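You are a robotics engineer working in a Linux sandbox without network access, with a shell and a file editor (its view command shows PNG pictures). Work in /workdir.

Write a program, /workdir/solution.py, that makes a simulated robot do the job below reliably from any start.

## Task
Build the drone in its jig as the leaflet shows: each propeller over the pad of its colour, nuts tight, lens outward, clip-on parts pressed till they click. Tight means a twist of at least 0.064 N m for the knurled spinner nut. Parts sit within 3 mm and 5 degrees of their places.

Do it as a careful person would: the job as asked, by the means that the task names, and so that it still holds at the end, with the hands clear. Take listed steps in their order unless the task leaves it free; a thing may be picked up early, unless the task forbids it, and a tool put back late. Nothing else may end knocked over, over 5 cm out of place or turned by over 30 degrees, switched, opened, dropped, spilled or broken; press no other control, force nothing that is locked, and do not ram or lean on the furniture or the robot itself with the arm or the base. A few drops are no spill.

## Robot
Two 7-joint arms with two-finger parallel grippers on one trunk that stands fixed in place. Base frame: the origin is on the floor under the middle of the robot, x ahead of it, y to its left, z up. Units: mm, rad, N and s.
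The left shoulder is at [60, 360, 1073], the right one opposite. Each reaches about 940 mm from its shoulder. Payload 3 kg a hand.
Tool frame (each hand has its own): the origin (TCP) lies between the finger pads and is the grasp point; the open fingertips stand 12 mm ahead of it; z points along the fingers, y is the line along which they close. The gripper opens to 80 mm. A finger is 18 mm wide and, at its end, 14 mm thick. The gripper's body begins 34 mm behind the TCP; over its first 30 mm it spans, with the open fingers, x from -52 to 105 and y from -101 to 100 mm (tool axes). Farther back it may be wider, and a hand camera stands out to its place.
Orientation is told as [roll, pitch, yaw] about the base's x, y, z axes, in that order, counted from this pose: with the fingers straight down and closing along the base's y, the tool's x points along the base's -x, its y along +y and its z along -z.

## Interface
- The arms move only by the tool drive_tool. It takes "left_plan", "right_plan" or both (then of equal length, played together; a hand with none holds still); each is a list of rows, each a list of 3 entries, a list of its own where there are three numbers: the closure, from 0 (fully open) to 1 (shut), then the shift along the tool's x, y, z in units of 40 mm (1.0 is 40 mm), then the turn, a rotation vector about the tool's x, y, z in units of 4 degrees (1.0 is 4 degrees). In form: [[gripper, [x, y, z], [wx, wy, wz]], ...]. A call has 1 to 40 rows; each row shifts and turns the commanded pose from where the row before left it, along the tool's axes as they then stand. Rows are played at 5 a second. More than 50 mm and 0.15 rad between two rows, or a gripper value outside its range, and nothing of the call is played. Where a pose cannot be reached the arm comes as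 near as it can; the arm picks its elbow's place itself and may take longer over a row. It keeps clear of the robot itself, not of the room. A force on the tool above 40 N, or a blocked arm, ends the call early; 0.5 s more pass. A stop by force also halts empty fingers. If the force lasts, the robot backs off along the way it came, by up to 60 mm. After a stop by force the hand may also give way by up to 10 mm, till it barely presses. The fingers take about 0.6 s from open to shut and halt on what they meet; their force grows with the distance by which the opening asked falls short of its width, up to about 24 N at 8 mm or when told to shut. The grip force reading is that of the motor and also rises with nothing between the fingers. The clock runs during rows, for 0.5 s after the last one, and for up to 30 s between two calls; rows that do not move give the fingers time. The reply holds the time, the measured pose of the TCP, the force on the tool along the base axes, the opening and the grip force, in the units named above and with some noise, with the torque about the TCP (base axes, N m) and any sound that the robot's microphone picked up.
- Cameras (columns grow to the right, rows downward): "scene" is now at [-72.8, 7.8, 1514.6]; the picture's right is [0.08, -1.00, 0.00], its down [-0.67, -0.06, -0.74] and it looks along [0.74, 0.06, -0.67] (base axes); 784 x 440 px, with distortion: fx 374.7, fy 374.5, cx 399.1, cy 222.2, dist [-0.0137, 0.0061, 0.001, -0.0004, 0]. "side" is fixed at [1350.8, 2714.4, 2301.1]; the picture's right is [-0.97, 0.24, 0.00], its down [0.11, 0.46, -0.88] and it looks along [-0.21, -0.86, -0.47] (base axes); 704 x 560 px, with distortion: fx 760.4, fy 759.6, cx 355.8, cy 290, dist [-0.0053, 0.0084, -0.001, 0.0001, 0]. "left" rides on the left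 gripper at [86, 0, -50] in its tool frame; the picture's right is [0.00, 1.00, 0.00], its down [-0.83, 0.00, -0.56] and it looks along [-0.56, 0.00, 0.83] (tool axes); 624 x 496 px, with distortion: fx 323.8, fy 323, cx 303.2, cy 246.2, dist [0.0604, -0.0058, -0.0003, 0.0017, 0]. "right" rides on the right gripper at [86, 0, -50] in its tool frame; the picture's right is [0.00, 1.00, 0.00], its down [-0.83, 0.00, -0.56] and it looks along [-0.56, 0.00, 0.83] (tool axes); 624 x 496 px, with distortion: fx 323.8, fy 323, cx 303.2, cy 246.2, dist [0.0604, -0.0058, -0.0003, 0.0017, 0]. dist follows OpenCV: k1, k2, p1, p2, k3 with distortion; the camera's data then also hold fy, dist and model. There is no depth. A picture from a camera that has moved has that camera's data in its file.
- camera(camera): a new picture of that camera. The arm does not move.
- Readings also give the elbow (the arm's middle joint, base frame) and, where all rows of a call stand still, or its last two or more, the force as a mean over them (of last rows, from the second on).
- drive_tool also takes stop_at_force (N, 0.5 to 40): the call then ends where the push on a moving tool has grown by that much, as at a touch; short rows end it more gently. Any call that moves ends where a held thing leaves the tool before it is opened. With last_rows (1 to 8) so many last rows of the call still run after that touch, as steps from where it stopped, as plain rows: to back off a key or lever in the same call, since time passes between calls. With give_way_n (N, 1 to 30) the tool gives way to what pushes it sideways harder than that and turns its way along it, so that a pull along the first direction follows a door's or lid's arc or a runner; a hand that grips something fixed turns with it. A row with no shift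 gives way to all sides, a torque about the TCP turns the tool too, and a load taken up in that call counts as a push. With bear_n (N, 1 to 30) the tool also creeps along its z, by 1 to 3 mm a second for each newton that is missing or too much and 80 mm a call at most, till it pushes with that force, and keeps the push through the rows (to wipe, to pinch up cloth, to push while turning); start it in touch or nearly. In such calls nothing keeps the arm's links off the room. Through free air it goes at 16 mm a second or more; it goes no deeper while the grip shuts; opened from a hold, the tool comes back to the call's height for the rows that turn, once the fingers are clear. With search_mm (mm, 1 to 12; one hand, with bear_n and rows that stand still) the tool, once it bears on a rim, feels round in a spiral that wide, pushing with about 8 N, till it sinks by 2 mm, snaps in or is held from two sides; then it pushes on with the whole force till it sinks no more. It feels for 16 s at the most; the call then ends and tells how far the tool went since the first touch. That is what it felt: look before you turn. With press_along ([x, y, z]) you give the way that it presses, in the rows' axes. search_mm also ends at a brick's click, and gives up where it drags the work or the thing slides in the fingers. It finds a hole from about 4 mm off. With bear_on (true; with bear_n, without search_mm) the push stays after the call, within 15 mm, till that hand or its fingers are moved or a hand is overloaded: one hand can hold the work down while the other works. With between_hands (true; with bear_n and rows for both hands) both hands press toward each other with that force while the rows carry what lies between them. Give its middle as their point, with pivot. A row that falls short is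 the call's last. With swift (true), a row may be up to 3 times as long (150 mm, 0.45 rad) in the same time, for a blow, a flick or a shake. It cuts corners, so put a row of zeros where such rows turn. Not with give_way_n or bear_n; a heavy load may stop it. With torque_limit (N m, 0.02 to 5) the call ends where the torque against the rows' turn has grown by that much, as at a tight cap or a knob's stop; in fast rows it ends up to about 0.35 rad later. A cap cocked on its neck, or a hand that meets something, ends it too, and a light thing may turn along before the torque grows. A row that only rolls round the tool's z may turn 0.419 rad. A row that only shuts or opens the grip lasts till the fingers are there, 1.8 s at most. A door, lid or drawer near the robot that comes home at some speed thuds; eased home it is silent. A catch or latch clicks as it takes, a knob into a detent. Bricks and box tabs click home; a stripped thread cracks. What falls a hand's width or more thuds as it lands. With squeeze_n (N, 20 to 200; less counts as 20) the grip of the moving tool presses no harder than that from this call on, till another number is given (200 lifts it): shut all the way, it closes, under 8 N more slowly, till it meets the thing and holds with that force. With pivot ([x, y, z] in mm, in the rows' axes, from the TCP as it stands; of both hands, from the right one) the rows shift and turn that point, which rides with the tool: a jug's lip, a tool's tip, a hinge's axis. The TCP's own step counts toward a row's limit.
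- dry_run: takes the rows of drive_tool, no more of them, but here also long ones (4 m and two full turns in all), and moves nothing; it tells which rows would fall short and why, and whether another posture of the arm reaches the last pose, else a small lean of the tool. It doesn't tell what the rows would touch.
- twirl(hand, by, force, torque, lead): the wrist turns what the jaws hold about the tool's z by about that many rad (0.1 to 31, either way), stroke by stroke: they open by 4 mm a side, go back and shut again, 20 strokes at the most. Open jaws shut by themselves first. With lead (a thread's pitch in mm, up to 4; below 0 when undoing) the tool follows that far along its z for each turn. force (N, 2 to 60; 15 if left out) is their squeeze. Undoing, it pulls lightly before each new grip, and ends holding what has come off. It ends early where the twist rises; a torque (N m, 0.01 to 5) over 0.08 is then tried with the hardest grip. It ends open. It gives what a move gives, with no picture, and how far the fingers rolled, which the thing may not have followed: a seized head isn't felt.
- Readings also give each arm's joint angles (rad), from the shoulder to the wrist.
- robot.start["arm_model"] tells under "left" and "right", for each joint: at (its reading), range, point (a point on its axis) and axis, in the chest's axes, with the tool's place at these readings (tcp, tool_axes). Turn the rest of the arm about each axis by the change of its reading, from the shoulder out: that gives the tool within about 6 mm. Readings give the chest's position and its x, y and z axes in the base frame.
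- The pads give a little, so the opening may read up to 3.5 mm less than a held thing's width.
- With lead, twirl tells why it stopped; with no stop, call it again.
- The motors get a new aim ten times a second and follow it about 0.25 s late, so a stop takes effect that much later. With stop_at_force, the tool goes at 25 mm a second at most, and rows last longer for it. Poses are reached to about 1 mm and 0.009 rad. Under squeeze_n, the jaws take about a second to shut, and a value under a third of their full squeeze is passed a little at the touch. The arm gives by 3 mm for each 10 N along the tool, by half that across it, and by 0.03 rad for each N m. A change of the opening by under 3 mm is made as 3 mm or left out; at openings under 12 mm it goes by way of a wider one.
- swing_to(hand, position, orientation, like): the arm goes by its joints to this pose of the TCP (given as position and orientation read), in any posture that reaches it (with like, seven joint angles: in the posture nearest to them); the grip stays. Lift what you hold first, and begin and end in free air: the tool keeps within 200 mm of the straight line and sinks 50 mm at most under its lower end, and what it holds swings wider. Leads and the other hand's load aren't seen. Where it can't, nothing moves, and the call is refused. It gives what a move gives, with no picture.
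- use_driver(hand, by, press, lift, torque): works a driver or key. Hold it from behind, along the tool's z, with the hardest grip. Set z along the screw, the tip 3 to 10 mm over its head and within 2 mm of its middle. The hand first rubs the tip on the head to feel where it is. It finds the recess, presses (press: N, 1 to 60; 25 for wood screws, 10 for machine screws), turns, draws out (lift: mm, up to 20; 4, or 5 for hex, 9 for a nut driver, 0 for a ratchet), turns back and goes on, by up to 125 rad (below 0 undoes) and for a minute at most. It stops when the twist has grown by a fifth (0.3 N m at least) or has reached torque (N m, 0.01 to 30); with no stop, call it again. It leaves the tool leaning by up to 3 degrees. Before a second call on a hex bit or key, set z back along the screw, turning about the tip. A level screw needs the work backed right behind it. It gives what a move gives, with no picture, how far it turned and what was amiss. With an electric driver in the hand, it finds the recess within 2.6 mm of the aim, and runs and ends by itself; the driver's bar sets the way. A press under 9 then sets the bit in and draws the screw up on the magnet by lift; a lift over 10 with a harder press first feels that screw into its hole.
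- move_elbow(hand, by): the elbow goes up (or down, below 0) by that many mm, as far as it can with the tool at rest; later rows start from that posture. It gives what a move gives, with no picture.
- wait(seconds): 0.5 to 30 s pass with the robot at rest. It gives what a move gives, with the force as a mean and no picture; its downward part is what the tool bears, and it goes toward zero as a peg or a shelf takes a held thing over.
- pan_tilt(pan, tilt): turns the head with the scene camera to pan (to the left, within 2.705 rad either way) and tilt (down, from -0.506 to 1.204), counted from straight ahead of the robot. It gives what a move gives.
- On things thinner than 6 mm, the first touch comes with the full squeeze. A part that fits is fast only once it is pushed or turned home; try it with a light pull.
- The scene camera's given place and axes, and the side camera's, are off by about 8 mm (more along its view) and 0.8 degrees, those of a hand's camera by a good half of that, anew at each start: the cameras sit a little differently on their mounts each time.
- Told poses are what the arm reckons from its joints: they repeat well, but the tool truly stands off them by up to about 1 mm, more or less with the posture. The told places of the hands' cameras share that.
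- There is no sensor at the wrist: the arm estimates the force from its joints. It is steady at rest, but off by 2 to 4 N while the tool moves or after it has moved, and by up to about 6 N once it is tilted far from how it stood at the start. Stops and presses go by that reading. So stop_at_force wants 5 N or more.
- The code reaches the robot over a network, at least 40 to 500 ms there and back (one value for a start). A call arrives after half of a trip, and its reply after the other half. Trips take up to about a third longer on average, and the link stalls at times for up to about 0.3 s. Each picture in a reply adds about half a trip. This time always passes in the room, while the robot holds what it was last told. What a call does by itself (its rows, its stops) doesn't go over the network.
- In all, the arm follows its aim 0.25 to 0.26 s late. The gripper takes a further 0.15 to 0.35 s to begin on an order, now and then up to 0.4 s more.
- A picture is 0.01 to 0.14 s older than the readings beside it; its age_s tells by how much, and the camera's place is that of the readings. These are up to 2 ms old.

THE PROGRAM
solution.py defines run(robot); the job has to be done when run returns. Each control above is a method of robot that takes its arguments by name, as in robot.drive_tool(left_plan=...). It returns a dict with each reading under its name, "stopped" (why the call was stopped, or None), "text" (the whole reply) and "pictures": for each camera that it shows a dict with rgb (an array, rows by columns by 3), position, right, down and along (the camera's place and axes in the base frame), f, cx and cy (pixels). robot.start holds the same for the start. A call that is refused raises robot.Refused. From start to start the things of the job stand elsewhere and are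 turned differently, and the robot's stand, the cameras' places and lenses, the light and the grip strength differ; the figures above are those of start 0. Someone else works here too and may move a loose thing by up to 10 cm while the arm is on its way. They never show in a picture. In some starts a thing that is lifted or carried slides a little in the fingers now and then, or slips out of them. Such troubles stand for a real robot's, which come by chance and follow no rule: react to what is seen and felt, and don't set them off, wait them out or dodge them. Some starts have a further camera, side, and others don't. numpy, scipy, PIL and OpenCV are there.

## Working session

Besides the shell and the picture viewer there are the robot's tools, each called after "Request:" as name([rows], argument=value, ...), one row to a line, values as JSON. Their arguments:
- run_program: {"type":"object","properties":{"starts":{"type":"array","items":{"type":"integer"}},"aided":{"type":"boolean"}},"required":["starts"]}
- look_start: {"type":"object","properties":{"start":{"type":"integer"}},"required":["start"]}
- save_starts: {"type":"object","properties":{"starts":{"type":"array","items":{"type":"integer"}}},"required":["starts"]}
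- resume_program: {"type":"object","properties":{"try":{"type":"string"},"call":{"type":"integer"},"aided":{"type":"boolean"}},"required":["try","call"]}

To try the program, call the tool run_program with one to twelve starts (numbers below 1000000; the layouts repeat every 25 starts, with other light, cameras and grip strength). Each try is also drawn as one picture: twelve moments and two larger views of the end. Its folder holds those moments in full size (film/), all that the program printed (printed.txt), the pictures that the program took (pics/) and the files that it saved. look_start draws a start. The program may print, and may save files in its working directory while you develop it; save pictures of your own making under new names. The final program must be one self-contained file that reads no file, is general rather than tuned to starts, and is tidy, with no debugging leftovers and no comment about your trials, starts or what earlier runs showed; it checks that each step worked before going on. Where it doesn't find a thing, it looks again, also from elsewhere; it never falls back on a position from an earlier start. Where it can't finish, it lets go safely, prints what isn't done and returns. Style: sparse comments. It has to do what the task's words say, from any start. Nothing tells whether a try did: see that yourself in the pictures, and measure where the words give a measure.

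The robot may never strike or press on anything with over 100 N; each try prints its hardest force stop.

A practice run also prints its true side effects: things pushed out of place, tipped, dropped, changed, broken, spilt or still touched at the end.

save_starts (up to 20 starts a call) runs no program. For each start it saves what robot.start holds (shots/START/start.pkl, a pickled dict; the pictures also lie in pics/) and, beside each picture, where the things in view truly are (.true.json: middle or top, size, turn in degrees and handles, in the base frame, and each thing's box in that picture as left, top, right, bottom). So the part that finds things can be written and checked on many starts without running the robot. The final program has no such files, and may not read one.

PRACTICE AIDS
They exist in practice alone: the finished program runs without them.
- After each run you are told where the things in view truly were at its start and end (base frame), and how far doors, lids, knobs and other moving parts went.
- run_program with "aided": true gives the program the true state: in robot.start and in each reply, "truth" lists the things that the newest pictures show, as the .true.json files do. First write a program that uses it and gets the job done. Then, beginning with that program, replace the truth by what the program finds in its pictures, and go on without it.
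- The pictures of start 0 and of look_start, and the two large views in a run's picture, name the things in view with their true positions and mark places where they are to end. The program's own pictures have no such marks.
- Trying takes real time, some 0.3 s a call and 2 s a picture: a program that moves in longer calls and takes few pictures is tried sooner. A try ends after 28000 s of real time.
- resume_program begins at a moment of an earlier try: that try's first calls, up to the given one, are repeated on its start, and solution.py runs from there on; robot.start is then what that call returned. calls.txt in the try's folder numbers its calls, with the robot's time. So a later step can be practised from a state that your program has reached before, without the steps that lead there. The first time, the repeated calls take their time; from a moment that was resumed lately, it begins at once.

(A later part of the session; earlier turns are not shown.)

View /workdir/v/a.png

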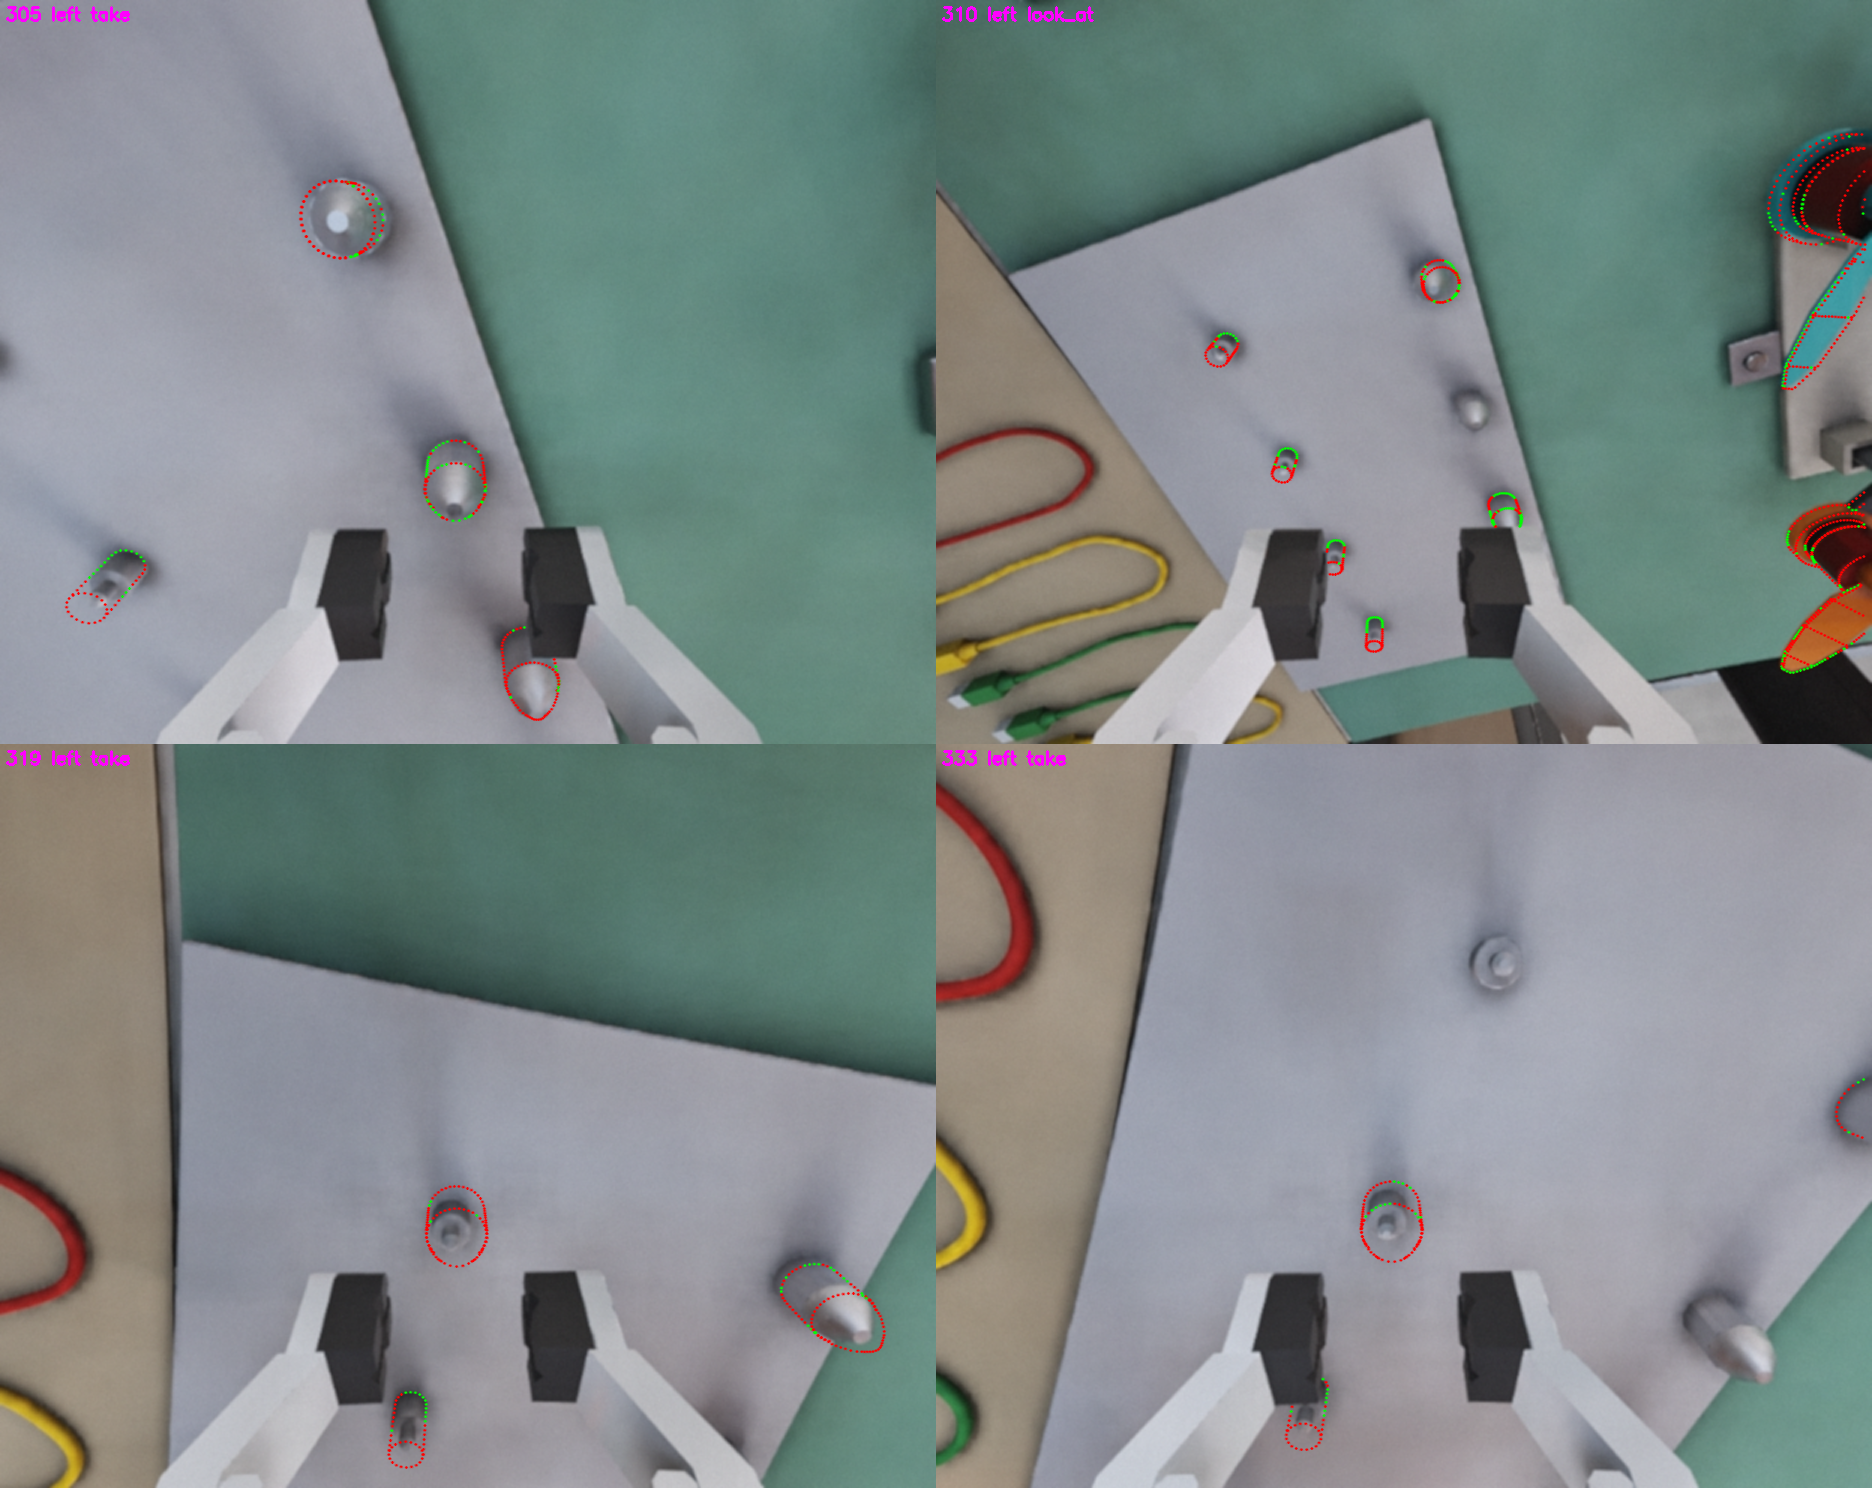

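```bash
cd /workdir && for k in 0 1 2 3 4 5 6 7; do grep -B3 -A6 "! drive_tool.*left the tool" runs/018_start$k/log.txt | grep -v "  frame\|PRINT" | sed "s/^/$k /; s/array//g" | cut -c1-260; done; grep -h "GONE" runs/018_start*/log.txt | grep -v "follow nut" | cut -c1-150
```

```text
3 [ 360    535]  take nut left cost 8.5 w15.7 [724.05 268.73 748.54] az70 t0 W591 b37 r-102 s0 -> az-10 t0 W570 b40 r-172 s0
3 [ 363    541]   follow nut [724.05 268.73 748.54] [-0.55  0.93 -0.04 -0.    0.   -0.02] 0.43 
3 [ 367    546]   took w 14.7 grip 29.7
3 [ 368    549]     ! drive_tool stopped in row 13 (left hand): the held thing left the tool; the commanded pose is now the measured one thud
3 [ 368    549]  RECOVER [('left', ([690.7, 173.9, 853.3]), 0.0, ([-0.25,  0.72,  0.61,  1.76, -0.54,  0.83, -2.49])), ('right', ([ 430.7, -480.2, 1020.4]), 42.4, ([-0.97, -0.52,  0.65,  2.63,  0.37,  0.97, -3.05]))]
3 [ 372    554]   enlist [] missing {'nut': 1}
3 [ 374    557]   enlist [] missing {'nut': 1}
3 [ 376    560]   enlist [] missing {'nut': 1}
3 [ 378    563]   enlist [] missing {'nut': 1}
5 [ 108    209] == install battery real 243 cpu 17
5 [ 108    209]  take antenna right cost 6.8 w15.8 [ 833.68 -295.15  748.1 ] az-10 t0 W691 b58 r-165 s0 -> az20 t0 W608 b43 r-163 s0
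5 [ 115    224]   took w 15.9 grip 30.4
5 [ 116    227]     ! drive_tool stopped in row 9 (right hand): the held thing left the tool; the commanded pose is now the measured one None
5 [ 116    227]  RECOVER [('left', ([ 430.3,  479.1, 1019.6]), 79.9, ([-0.11, -0.43, -0.2 ,  2.65, -0.1 ,  0.92, -2.68])), ('right', ([ 739.6, -144.3,  888.8]), 0.0, ([-0.05,  0.76,  0.45,  1.5 , -0.38,  0.97, -2.68]))]
5 [ 119    231]   enlist [('antenna', 0.5)] missing {}
5 [ 119    231]  take battery right cost 8.8 w33.5 [ 865.61 -235.75  748.31] az-6 t15 W688 b38 r-160 s6 -> az0 t15 W580 b24 r-122 s23
5 [ 122    236]   follow battery [ 865.61 -235.75  748.31] [-0.07  0.37  0.25  0.    0.01 -0.07] 0.77 
5 [ 126    244]   took w 33.8 grip 30.0
6 [ 124    195]  take battery left cost 10.9 w33.5 [610.6   64.54 743.28] az-140 t15 W570 b43 r50 s20 -> az-0 t15 W685 b41 r-152 s9
6 [ 128    208]   follow battery [610.6   64.54 743.28] [ 0.21 -1.06 -0.48  0.01 -0.   -0.09] 0.74 
6 [ 132    214]   took w 33.5 grip 45.3
6 [ 133    215]     ! drive_tool stopped in row 4 (left hand): the held thing left the tool; the commanded pose is now the measured one None
6 [ 133    215]  RECOVER [('left', ([616.3,  63.8, 866.3]), 22.1, ([0.21, 0.57, 0.26, 1.82, 0.12, 0.87, 0.97])), ('right', ([ 431. , -480.6, 1020.5]), 47.6, ([-0.61, -0.44,  0.3 ,  2.64,  0.16,  0.93, -2.88]))]
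6 [ 138    229]   enlist [('battery', 0.48)] missing {}
6 [ 138    229]  take battery right cost 15.6 w33.5 [640.69  15.49 746.91] az-55 t27 W623 b51 r-61 s36 -> az-0 t27 W699 b36 r-132 s24
6 [ 141    235]   follow battery [640.69  15.49 746.91] [-1.47 -2.4  -0.43  0.    0.    0.64] 0.33 
6 [ 145    240]   took w 33.0 grip 44.8
6 --
6 [ 255    371]  take motor right cost 7.2 w27.3 [ 656.55 -163.02  748.11] az10 t0 W549 b32 r-172 s0 -> az20 t0 W622 b45 r-172 s0
6 [ 258    376]   follow motor [ 656.55 -163.02  748.11] [ 0.27 -0.34  0.13  0.    0.   -0.01] 0.49 
6 [ 262    382]   took w 26.5 grip 44.4
6 [ 263    384]     ! drive_tool stopped in row 6 (right hand): the held thing left the tool; the commanded pose is now the measured one None
6 [ 263    384]  RECOVER [('left', ([ 430.2,  480.1, 1021.1]), 41.9, ([-0.28, -0.42, -0.04,  2.65, -0.02,  0.92, -2.75])), ('right', ([677.4, -69.8, 853.7]), 0.0, ([-0.35,  1.02,  1.01,  1.61, -0.96,  1.07, -2.5 ]))]
6 [ 267    389]   enlist [] missing {'motor': 1}
6 [ 269    391]   enlist [] missing {'motor': 1}
6 [ 271    394]   enlist [] missing {'motor': 1}
6 [ 273    396]   enlist [] missing {'motor': 1}
7 [ 276    463]  take teal propeller left cost 9.1 w14 [712.93 336.88 755.3 ] az93 t0 W574 b35 r-85 s0 -> az60 t0 W654 b51 r-88 s0
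7 [ 279    471]   follow teal propeller [712.93 336.88 755.3 ] [-0.58 -0.33 -0.35 -0.    0.    0.04] 0.45 
7 [ 283    477]   took w 13.2 grip 28.0
7 [ 284    478]     ! drive_tool stopped in row 3 (left hand): the held thing left the tool; the commanded pose is now the measured one None
7 [ 284    478]  RECOVER [('left', ([712. , 336.9, 853.4]), 0.0, ([-0.43,  0.67,  0.52,  1.79, -0.45,  0.8 , -1.21])), ('right', ([ 427.7, -478.5, 1021.8]), 42.0, ([-2.33,  0.87,  2.1 ,  2.59, -0.78,  1.21, -2.13]))]
7 [ 288    484]   enlist [('teal propeller', 0.44)] missing {}
7 [ 288    484]  take teal propeller left cost 9.1 w14 [712.28 337.21 755.21] az89 t0 W573 b35 r-89 s0 -> az60 t0 W654 b51 r-88 s0
7 [ 291    489]   follow teal propeller [712.28 337.21 755.21] [ 0.19 -0.09 -0.26 -0.    0.    0.03] 0.47 
7 [ 295    495]   took w 13.2 grip 28.0
[ 338    521]   follow motor [ 693.28 -220.23  748.35] [ 1.86  2.7   0.09  0.    0.   -0.01] 0.05 GONE
```

```bash
cd /workdir && for k in 0 1 4 7; do echo start $k; sed -n '/tighten far left nut/,/install antenna/p' runs/018_start$k/log.txt | awk '/==/{printf "\n%s %s %s %s %s: ",$2,$3,$4,$5,$6} /gauge.*nut/{gsub(/\[|\]/," "); printf "%s(%s) ",$9,$13} /gauge.*prop/{gsub(/\[|\]/," "); printf "P[z%s yaw%s %s] ",$9,$12,$13} /PRINT/{printf "PRINT "}'; echo; done; echo; grep -h -A3 "take nut" runs/018_start*/log.txt >/dev/null; for k in 0 1 3 4 5 7; do echo -n "start $k: "; sed -n '/install far left nut/,/tighten far left/p' runs/018_start$k/log.txt | awk '/lower/{gsub(/\[|\]/," "); printf "L%s:%s/%s ",substr($4,1,1),$8+2.9,$12} /gauge.*nut/{gsub(/\[|\]/," "); printf "g%s | ",$9}'; echo; done
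```

```text
start 0

399 573] == tighten far: P[z-1.9 yaw-0.52 0.36] 4.35(0.6) 4.25(0.49) 3.33(0.35) 2.23(0.52) 1.55(0.48) 0.71(0.47) -0.47(0.45) -0.74(0.51) 
448 782] == tighten far: P[z-2.66 yaw-178.03 0.3] 4.88(0.42) 4.96(0.53) 3.97(0.49) 2.73(0.45) 2.1(0.41) 1.01(0.49) 0.12(0.44) 0.13(0.47) 
516 1053] == tighten near: P[z0.46 yaw-2.02 0.32] 4.41(0.56) 4.35(0.26) 3.31(0.44) 1.87(0.44) 0.59(0.46) -0.22(0.44) -0.41(0.42) 
545 1154] == tighten near: P[z0.11 yaw-179.22 0.3] 4.82(0.43) 4.76(0.46) 3.55(0.47) 2.29(0.43) 1.07(0.46) -0.02(0.42) 0.08(0.45) 
575 1261] == install antenna: 
start 1

370 629] == tighten far: P[z-0.19 yaw-177.4 0.38] P[z-0.07 yaw-179.73 0.37] 5.13(0.63) 5.07(0.51) 3.84(0.52) 3.23(0.5) 2.01(0.52) 1.02(0.54) -0.31(0.47) 0.(0.53) -0.45(0.47) 0.04(0.53) 
438 930] == tighten far: P[z-1.45 yaw-178.4 0.48] 4.53(0.43) 4.59(0.39) 3.17(0.3) 2.34(0.25) 1.06(0.24) 0.79(0.36) -0.15(0.27) -0.09(0.3) 
506 1219] == tighten near: P[z0.61 yaw-2.47 0.3] 3.77(0.37) 4.15(0.5) 3.12(0.29) 1.66(0.27) 0.33(0.51) -0.71(0.58) -0.91(0.49) 
535 1326] == tighten near: P[z0.48 yaw-178.54 0.35] 4.91(0.47) 4.83(0.47) 3.61(0.5) 2.29(0.49) 1.15(0.48) 0.07(0.49) 0.(0.49) 
565 1440] == install antenna: 
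start 4

350 536] == tighten far: P[z-3.06 yaw-3.46 0.31] P[z-2.65 yaw-3.13 0.32] P[z-2.94 yaw-3.05 0.32] P[z-2.69 yaw-3.17 0.32] 3.82(0.51) 4.25(0.4) 2.34(0.24) 1.71(0.25) 1.04(0.23) 0.36(0.18) -0.13(0.21) PRINT PRINT PRINT PRINT PRINT PRINT PRINT 
start 7

387 667] == tighten far: P[z-2.16 yaw-1.96 0.37] 4.23(0.61) 4.46(0.45) 3.67(0.46) 2.54(0.49) 1.51(0.47) 0.79(0.42) -0.17(0.43) -0.63(0.28) -0.72(0.29) 
442 920] == tighten far: P[z-2.08 yaw-178.61 0.44] 5.32(0.44) 5.24(0.5) 3.9(0.48) 3.31(0.38) 2.12(0.47) 1.12(0.41) 0.22(0.39) 0.47(0.38) 0.15(0.43) 
519 1248] == tighten near: P[z0.34 yaw-2.26 0.25] 4.4(0.6) 4.34(0.52) 3.31(0.56) 2.(0.53) 0.76(0.42) -0.17(0.42) -0.37(0.47) 
548 1357] == tighten near: P[z0.09 yaw-2.44 0.4] 4.98(0.51) 4.83(0.45) 3.67(0.36) 2.39(0.47) 1.16(0.2) 0.09(0.54) 0.19(0.4) 
576 1468] == install antenna: 

start 0: LT:4.54/3. g4.53 | LT:4.46/1.7 g4.87 | LT:4.94/5.8 g4.97 | LT:4.64/5. g4.74 | 
start 1: LT:5.76/4.4 g4.8 | LT:3.81/5.3 g5.1 | LT:4.99/3.4 g4.68 | LT:5.33/6.7 g4.95 | 
start 3: LT:4.29/5.1 g4.05 | LT:5.29/4.5 g3.7 | LT:5.04/5.3 g4.7 | 
start 4: LT:5.3/4.7 g4.54 | LT:5.26/4.5 g3.83 | LT:4.36/2.4 g4.74 | LT:4.81/5.5 g5.03 | 
start 5: LT:5.07/4.1 g4.56 | LT:6.27/3.2 LF:6.59/-0.7 LT:6.05/2.7 LF:7.88/-1.4 LF:6.64/1.3 LF:9.06/1.4 LT:3.3/-0.3 
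start 7: LT:5/2.2 g4.27 | LT:5.08/4.1 g3.83 | LT:4.86/3.5 g4.74 | LT:5.95/6.2 g4.75 | 
```

```bash
cd /workdir && sed -n '/\[ 618/,$p' runs/018_start1/log.txt | grep -v "  frame\|  load" | sed 's/array//g' | cut -c1-250 | head -24; grep -h "PRESS_HOME\|press " runs/018_start*/log.txt | cut -c1-170 | head -30
```

```text
[ 618   1511] PRINT the antenna does not go on.
[ 618   1511]  RECOVER [('left', ([863.7,  63.5, 859.6]), 15.2, ([-2.44, -1.21,  2.53,  0.99,  0.8 ,  0.67, -3.46])), ('right', ([ 428.5, -479.6, 1018.9]), 60.5, ([-0.21, -0.43, -0.11,  2.65, -0.05,  0.92, -2.71]))]
[ 624   1520]   lower False off [ 0.6  -0.85  4.24] F [-0.9  0.4  0.5]
[ 628   1524]  take antenna left cost 10.0 w15.8 [593.79   1.57 742.27] az20 t27 W534 b27 r-76 s56 -> az-20 t27 W690 b29 r-180 s0
[ 635   1534]   took w 15.2 grip 29.1
[ 637   1538]   sight [ 0.26  0.64 20.35 -0.03 -1.15  0.29] F [-0.1  0.4 -0.6] w 15.2
[ 640   1542]   lower True off [ 0.38 -0.58  2.51] F [-0.8  1.2  3.7]
[ 642   1550] PRINT the right arm fell 56 mm short.
[ 642   1550]  RECOVER [('left', ([865.7,  63.5, 842. ]), 15.2, ([-2.46, -1.25,  2.53,  0.95,  0.82,  0.66, -3.47])), ('right', ([668.7, -59.7, 871.6]), 28.3, ([0.23, 0.67, 0.14, 1.67, 0.57, 0.9 , 0.97]))]
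[ 650   1569]   lower True off [ 0.47 -0.28  1.17] F [-0.9  0.2 -0.8]
[ 654   1573]  take antenna left cost 10.0 w15.8 [594.68   3.15 742.3 ] az20 t27 W534 b27 r-76 s56 -> az-20 t27 W690 b29 r-179 s0
[ 661   1582]   took w 15.2 grip 29.1
[ 663   1586]   sight [ 0.7  -0.24 20.06 -0.53 -1.07  0.19] F [ 0.  -0.5 -1. ] w 15.2
[ 666   1590]   lower True off [ 0.16 -0.03  2.24] F [-0.4  0.8  2.9]
[ 668   1598] PRINT the right arm fell 62 mm short.
[ 668   1598]  RECOVER [('left', ([864.6,  64.6, 842.3]), 15.2, ([-2.45, -1.24,  2.54,  0.97,  0.8 ,  0.65, -3.45])), ('right', ([668.6, -61.4, 876.1]), 28.3, ([0.25, 0.65, 0.13, 1.68, 0.58, 0.91, 0.93]))]
[ 675   1615]   lower True off [ 0.18 -0.06  0.52] F [-1.8  0.5 -1.4]
[ 679   1619]  take antenna left cost 9.9 w15.8 [594.22   3.43 742.39] az20 t27 W533 b27 r-76 s56 -> az-20 t27 W690 b29 r-179 s0
[ 686   1629]   took w 15.2 grip 28.8
[ 688   1633]   sight [ 0.61 -1.18 20.74 -0.49 -1.12 -0.27] F [-1.1  1.3 -0.5] w 15.2
[ 691   1637]   lower True off [ 0.46 -0.47  3.1 ] F [-0.2  2.6  3.3]
[ 692   1637]   sight [ 0.76 -0.39  3.54 -0.07 -0.27 -0.21] F [-0.2  2.6  3.3] w 15.2
[ 695   1641]   sight [ 0.01 -0.09 18.97  0.27  0.81  0.16] F [ 0.1  0.5 -1.7] w 15.2
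[ 698   1645]   lower True off [ 0.79 -0.57  2.55] F [-0.4  0.7  3. ]
[  80    132]   press True 804.3/6 804.3/8 804.2/12 804.1/15 803.3/19 803.3/0
[ 104    162]   press True 831.3/6 831.3/8 831.2/12 831.2/15 831.1/17 830.1/19 830.1/1
[ 154    220]   press False 822.0/6 821.7/7 820.3/8 819.6/11 818.7/12 817.0/14 817.0/15 816.9/18 816.9/22 816.9/23 816.9/24 816.9/28 816.8/30 816.6/33 814.1/32 814.0/34 8
[ 157    222]  PRESS_HOME battery
[ 167    242]   press True 826.4/4 826.3/7 826.2/10 825.9/12 825.3/12 826.0/1
[  82    155]   press True 804.6/8 804.5/11 804.5/13 804.4/17 804.4/19 804.3/23 803.4/23 803.4/1
[ 122    218]   press True 806.8/5 806.7/9 806.7/11 806.6/14 805.8/15 805.8/0
[ 159    279]   press True 821.9/8 821.0/10 820.5/12 819.9/14 816.7/12 816.7/0
[  81    154]   press True 803.1/6 803.0/10 802.9/12 802.8/15 802.7/17 802.1/20 802.2/-1
[ 106    187]   press True 831.1/7 831.0/10 831.0/11 830.9/15 830.9/18 830.8/21 829.7/22 829.7/3
[ 150    253]   press True 822.2/5 821.9/7 821.0/8 820.4/11 819.7/13 816.5/10 816.5/-0
[  84    142]   press True 806.6/4 806.5/8 806.4/10 806.4/14 806.3/17 806.2/19 805.1/21 805.1/2
[ 108    171]   press True 831.2/8 831.1/10 831.1/13 831.0/15 831.0/18 830.2/21 830.2/2
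[ 156    230]   press False 821.5/9 821.2/11 820.3/13 819.1/12 818.2/14 817.2/14 816.3/17 816.3/19 816.3/22 816.3/25 816.2/28 816.2/29 816.1/32 815.8/34 812.1/31 812.1/2
[ 159    232]  PRESS_HOME battery
[ 168    251]   press True 826.6/4 826.6/7 825.8/10 825.6/11 826.8/2
[  81    135]   press True 803.5/9 803.4/12 803.3/15 803.3/18 803.2/22 802.3/24 802.4/3
[ 105    163]   press True 806.9/7 806.9/10 806.8/12 806.8/15 806.6/18 805.6/18 805.8/-0
[ 142    230]   press True 813.0/4 812.0/5 811.2/6 809.7/7 807.9/7 807.9/-2
[  81    168]   press True 803.8/7 804.0/10 804.0/12 803.9/14 803.8/18 802.9/21 802.9/2
[ 105    206]   press True 811.9/5 811.8/8 811.8/10 811.7/13 811.6/16 810.6/19 810.6/0
[ 153    294]   press True 819.7/7 819.0/9 818.1/10 817.6/11 814.9/9 814.9/-0
[  82    136]   press True 804.6/6 804.5/9 804.4/11 804.4/15 804.3/17 804.2/20 803.5/22 803.5/0
[ 105    162]   press True 810.5/6 810.4/9 810.4/11 810.4/13 809.3/15 809.3/3
[ 202    296]   press False 824.9/6 824.7/6 823.9/9 822.5/9 821.2/11 820.5/12 820.0/15 820.0/16 820.0/18 820.0/21 820.0/24 820.0/27 820.0/29 820.0/32 820.0/34 820.0/37 81
[ 205    298]  PRESS_HOME battery
[ 215    317]   press True 827.1/2 827.0/5 826.8/8 826.7/10 825.6/12 825.5/2
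[  81    154]   press True 804.1/7 804.0/10 804.0/13 803.9/16 803.9/17 802.8/21 802.9/0
[ 106    188]   press True 810.3/4 810.3/7 810.2/10 810.2/13 810.1/15 810.0/18 808.9/19 808.9/-1
[ 167    285]   press True 813.8/7 813.5/10 812.5/10 812.1/12 811.9/15 808.5/13 808.5/1
```

```bash
cd /workdir; ls; wc -l src/*.py dev/*.py
```

```text
__pycache__
dev
old
pics
runs
shots
solution.py
src
start0
v
   207 src/a_head.py
   174 src/b_models.py
   281 src/c_vision.py
   166 src/d_arm.py
   177 src/e_plan.py
   213 src/f_bench.py
   347 src/g_job.py
    46 dev/base.py
    17 dev/col.py
    43 dev/col2.py
   107 dev/debug.py
    54 dev/dims.py
    37 dev/dims2.py
    22 dev/ex1.py
    23 dev/ex10.py
    45 dev/ex11.py
    26 dev/ex12.py
    44 dev/ex13.py
    32 dev/ex2.py
    30 dev/ex20.py
    15 dev/ex3.py
    15 dev/ex4.py
    11 dev/ex5.py
    15 dev/ex6.py
    15 dev/ex7.py
    20 dev/ex8.py
    17 dev/ex9.py
    32 dev/fit_fing.py
    46 dev/fit_frame.py
    14 dev/fit_nut.py
    67 dev/fit_parts.py
    25 dev/geo.py
    43 dev/lib.py
    76 dev/mock.py
    17 dev/mont.py
    21 dev/p1.py
    16 dev/p2.py
    23 dev/p3.py
    34 dev/rl.py
    13 dev/show.py
     2 dev/sub.py
    27 dev/t1.py
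    14 dev/t10.py
    38 dev/t2.py
    26 dev/t3.py
    23 dev/t4.py
     8 dev/t5.py
    14 dev/t6.py
    10 dev/t7.py
    11 dev/t8.py
    18 dev/t9.py
    12 dev/v1.py
    23 dev/v2.py
    27 dev/v3.py
    22 dev/v4.py
    13 dev/v5.py
    77 dev/xlib.py
  2991 total
```

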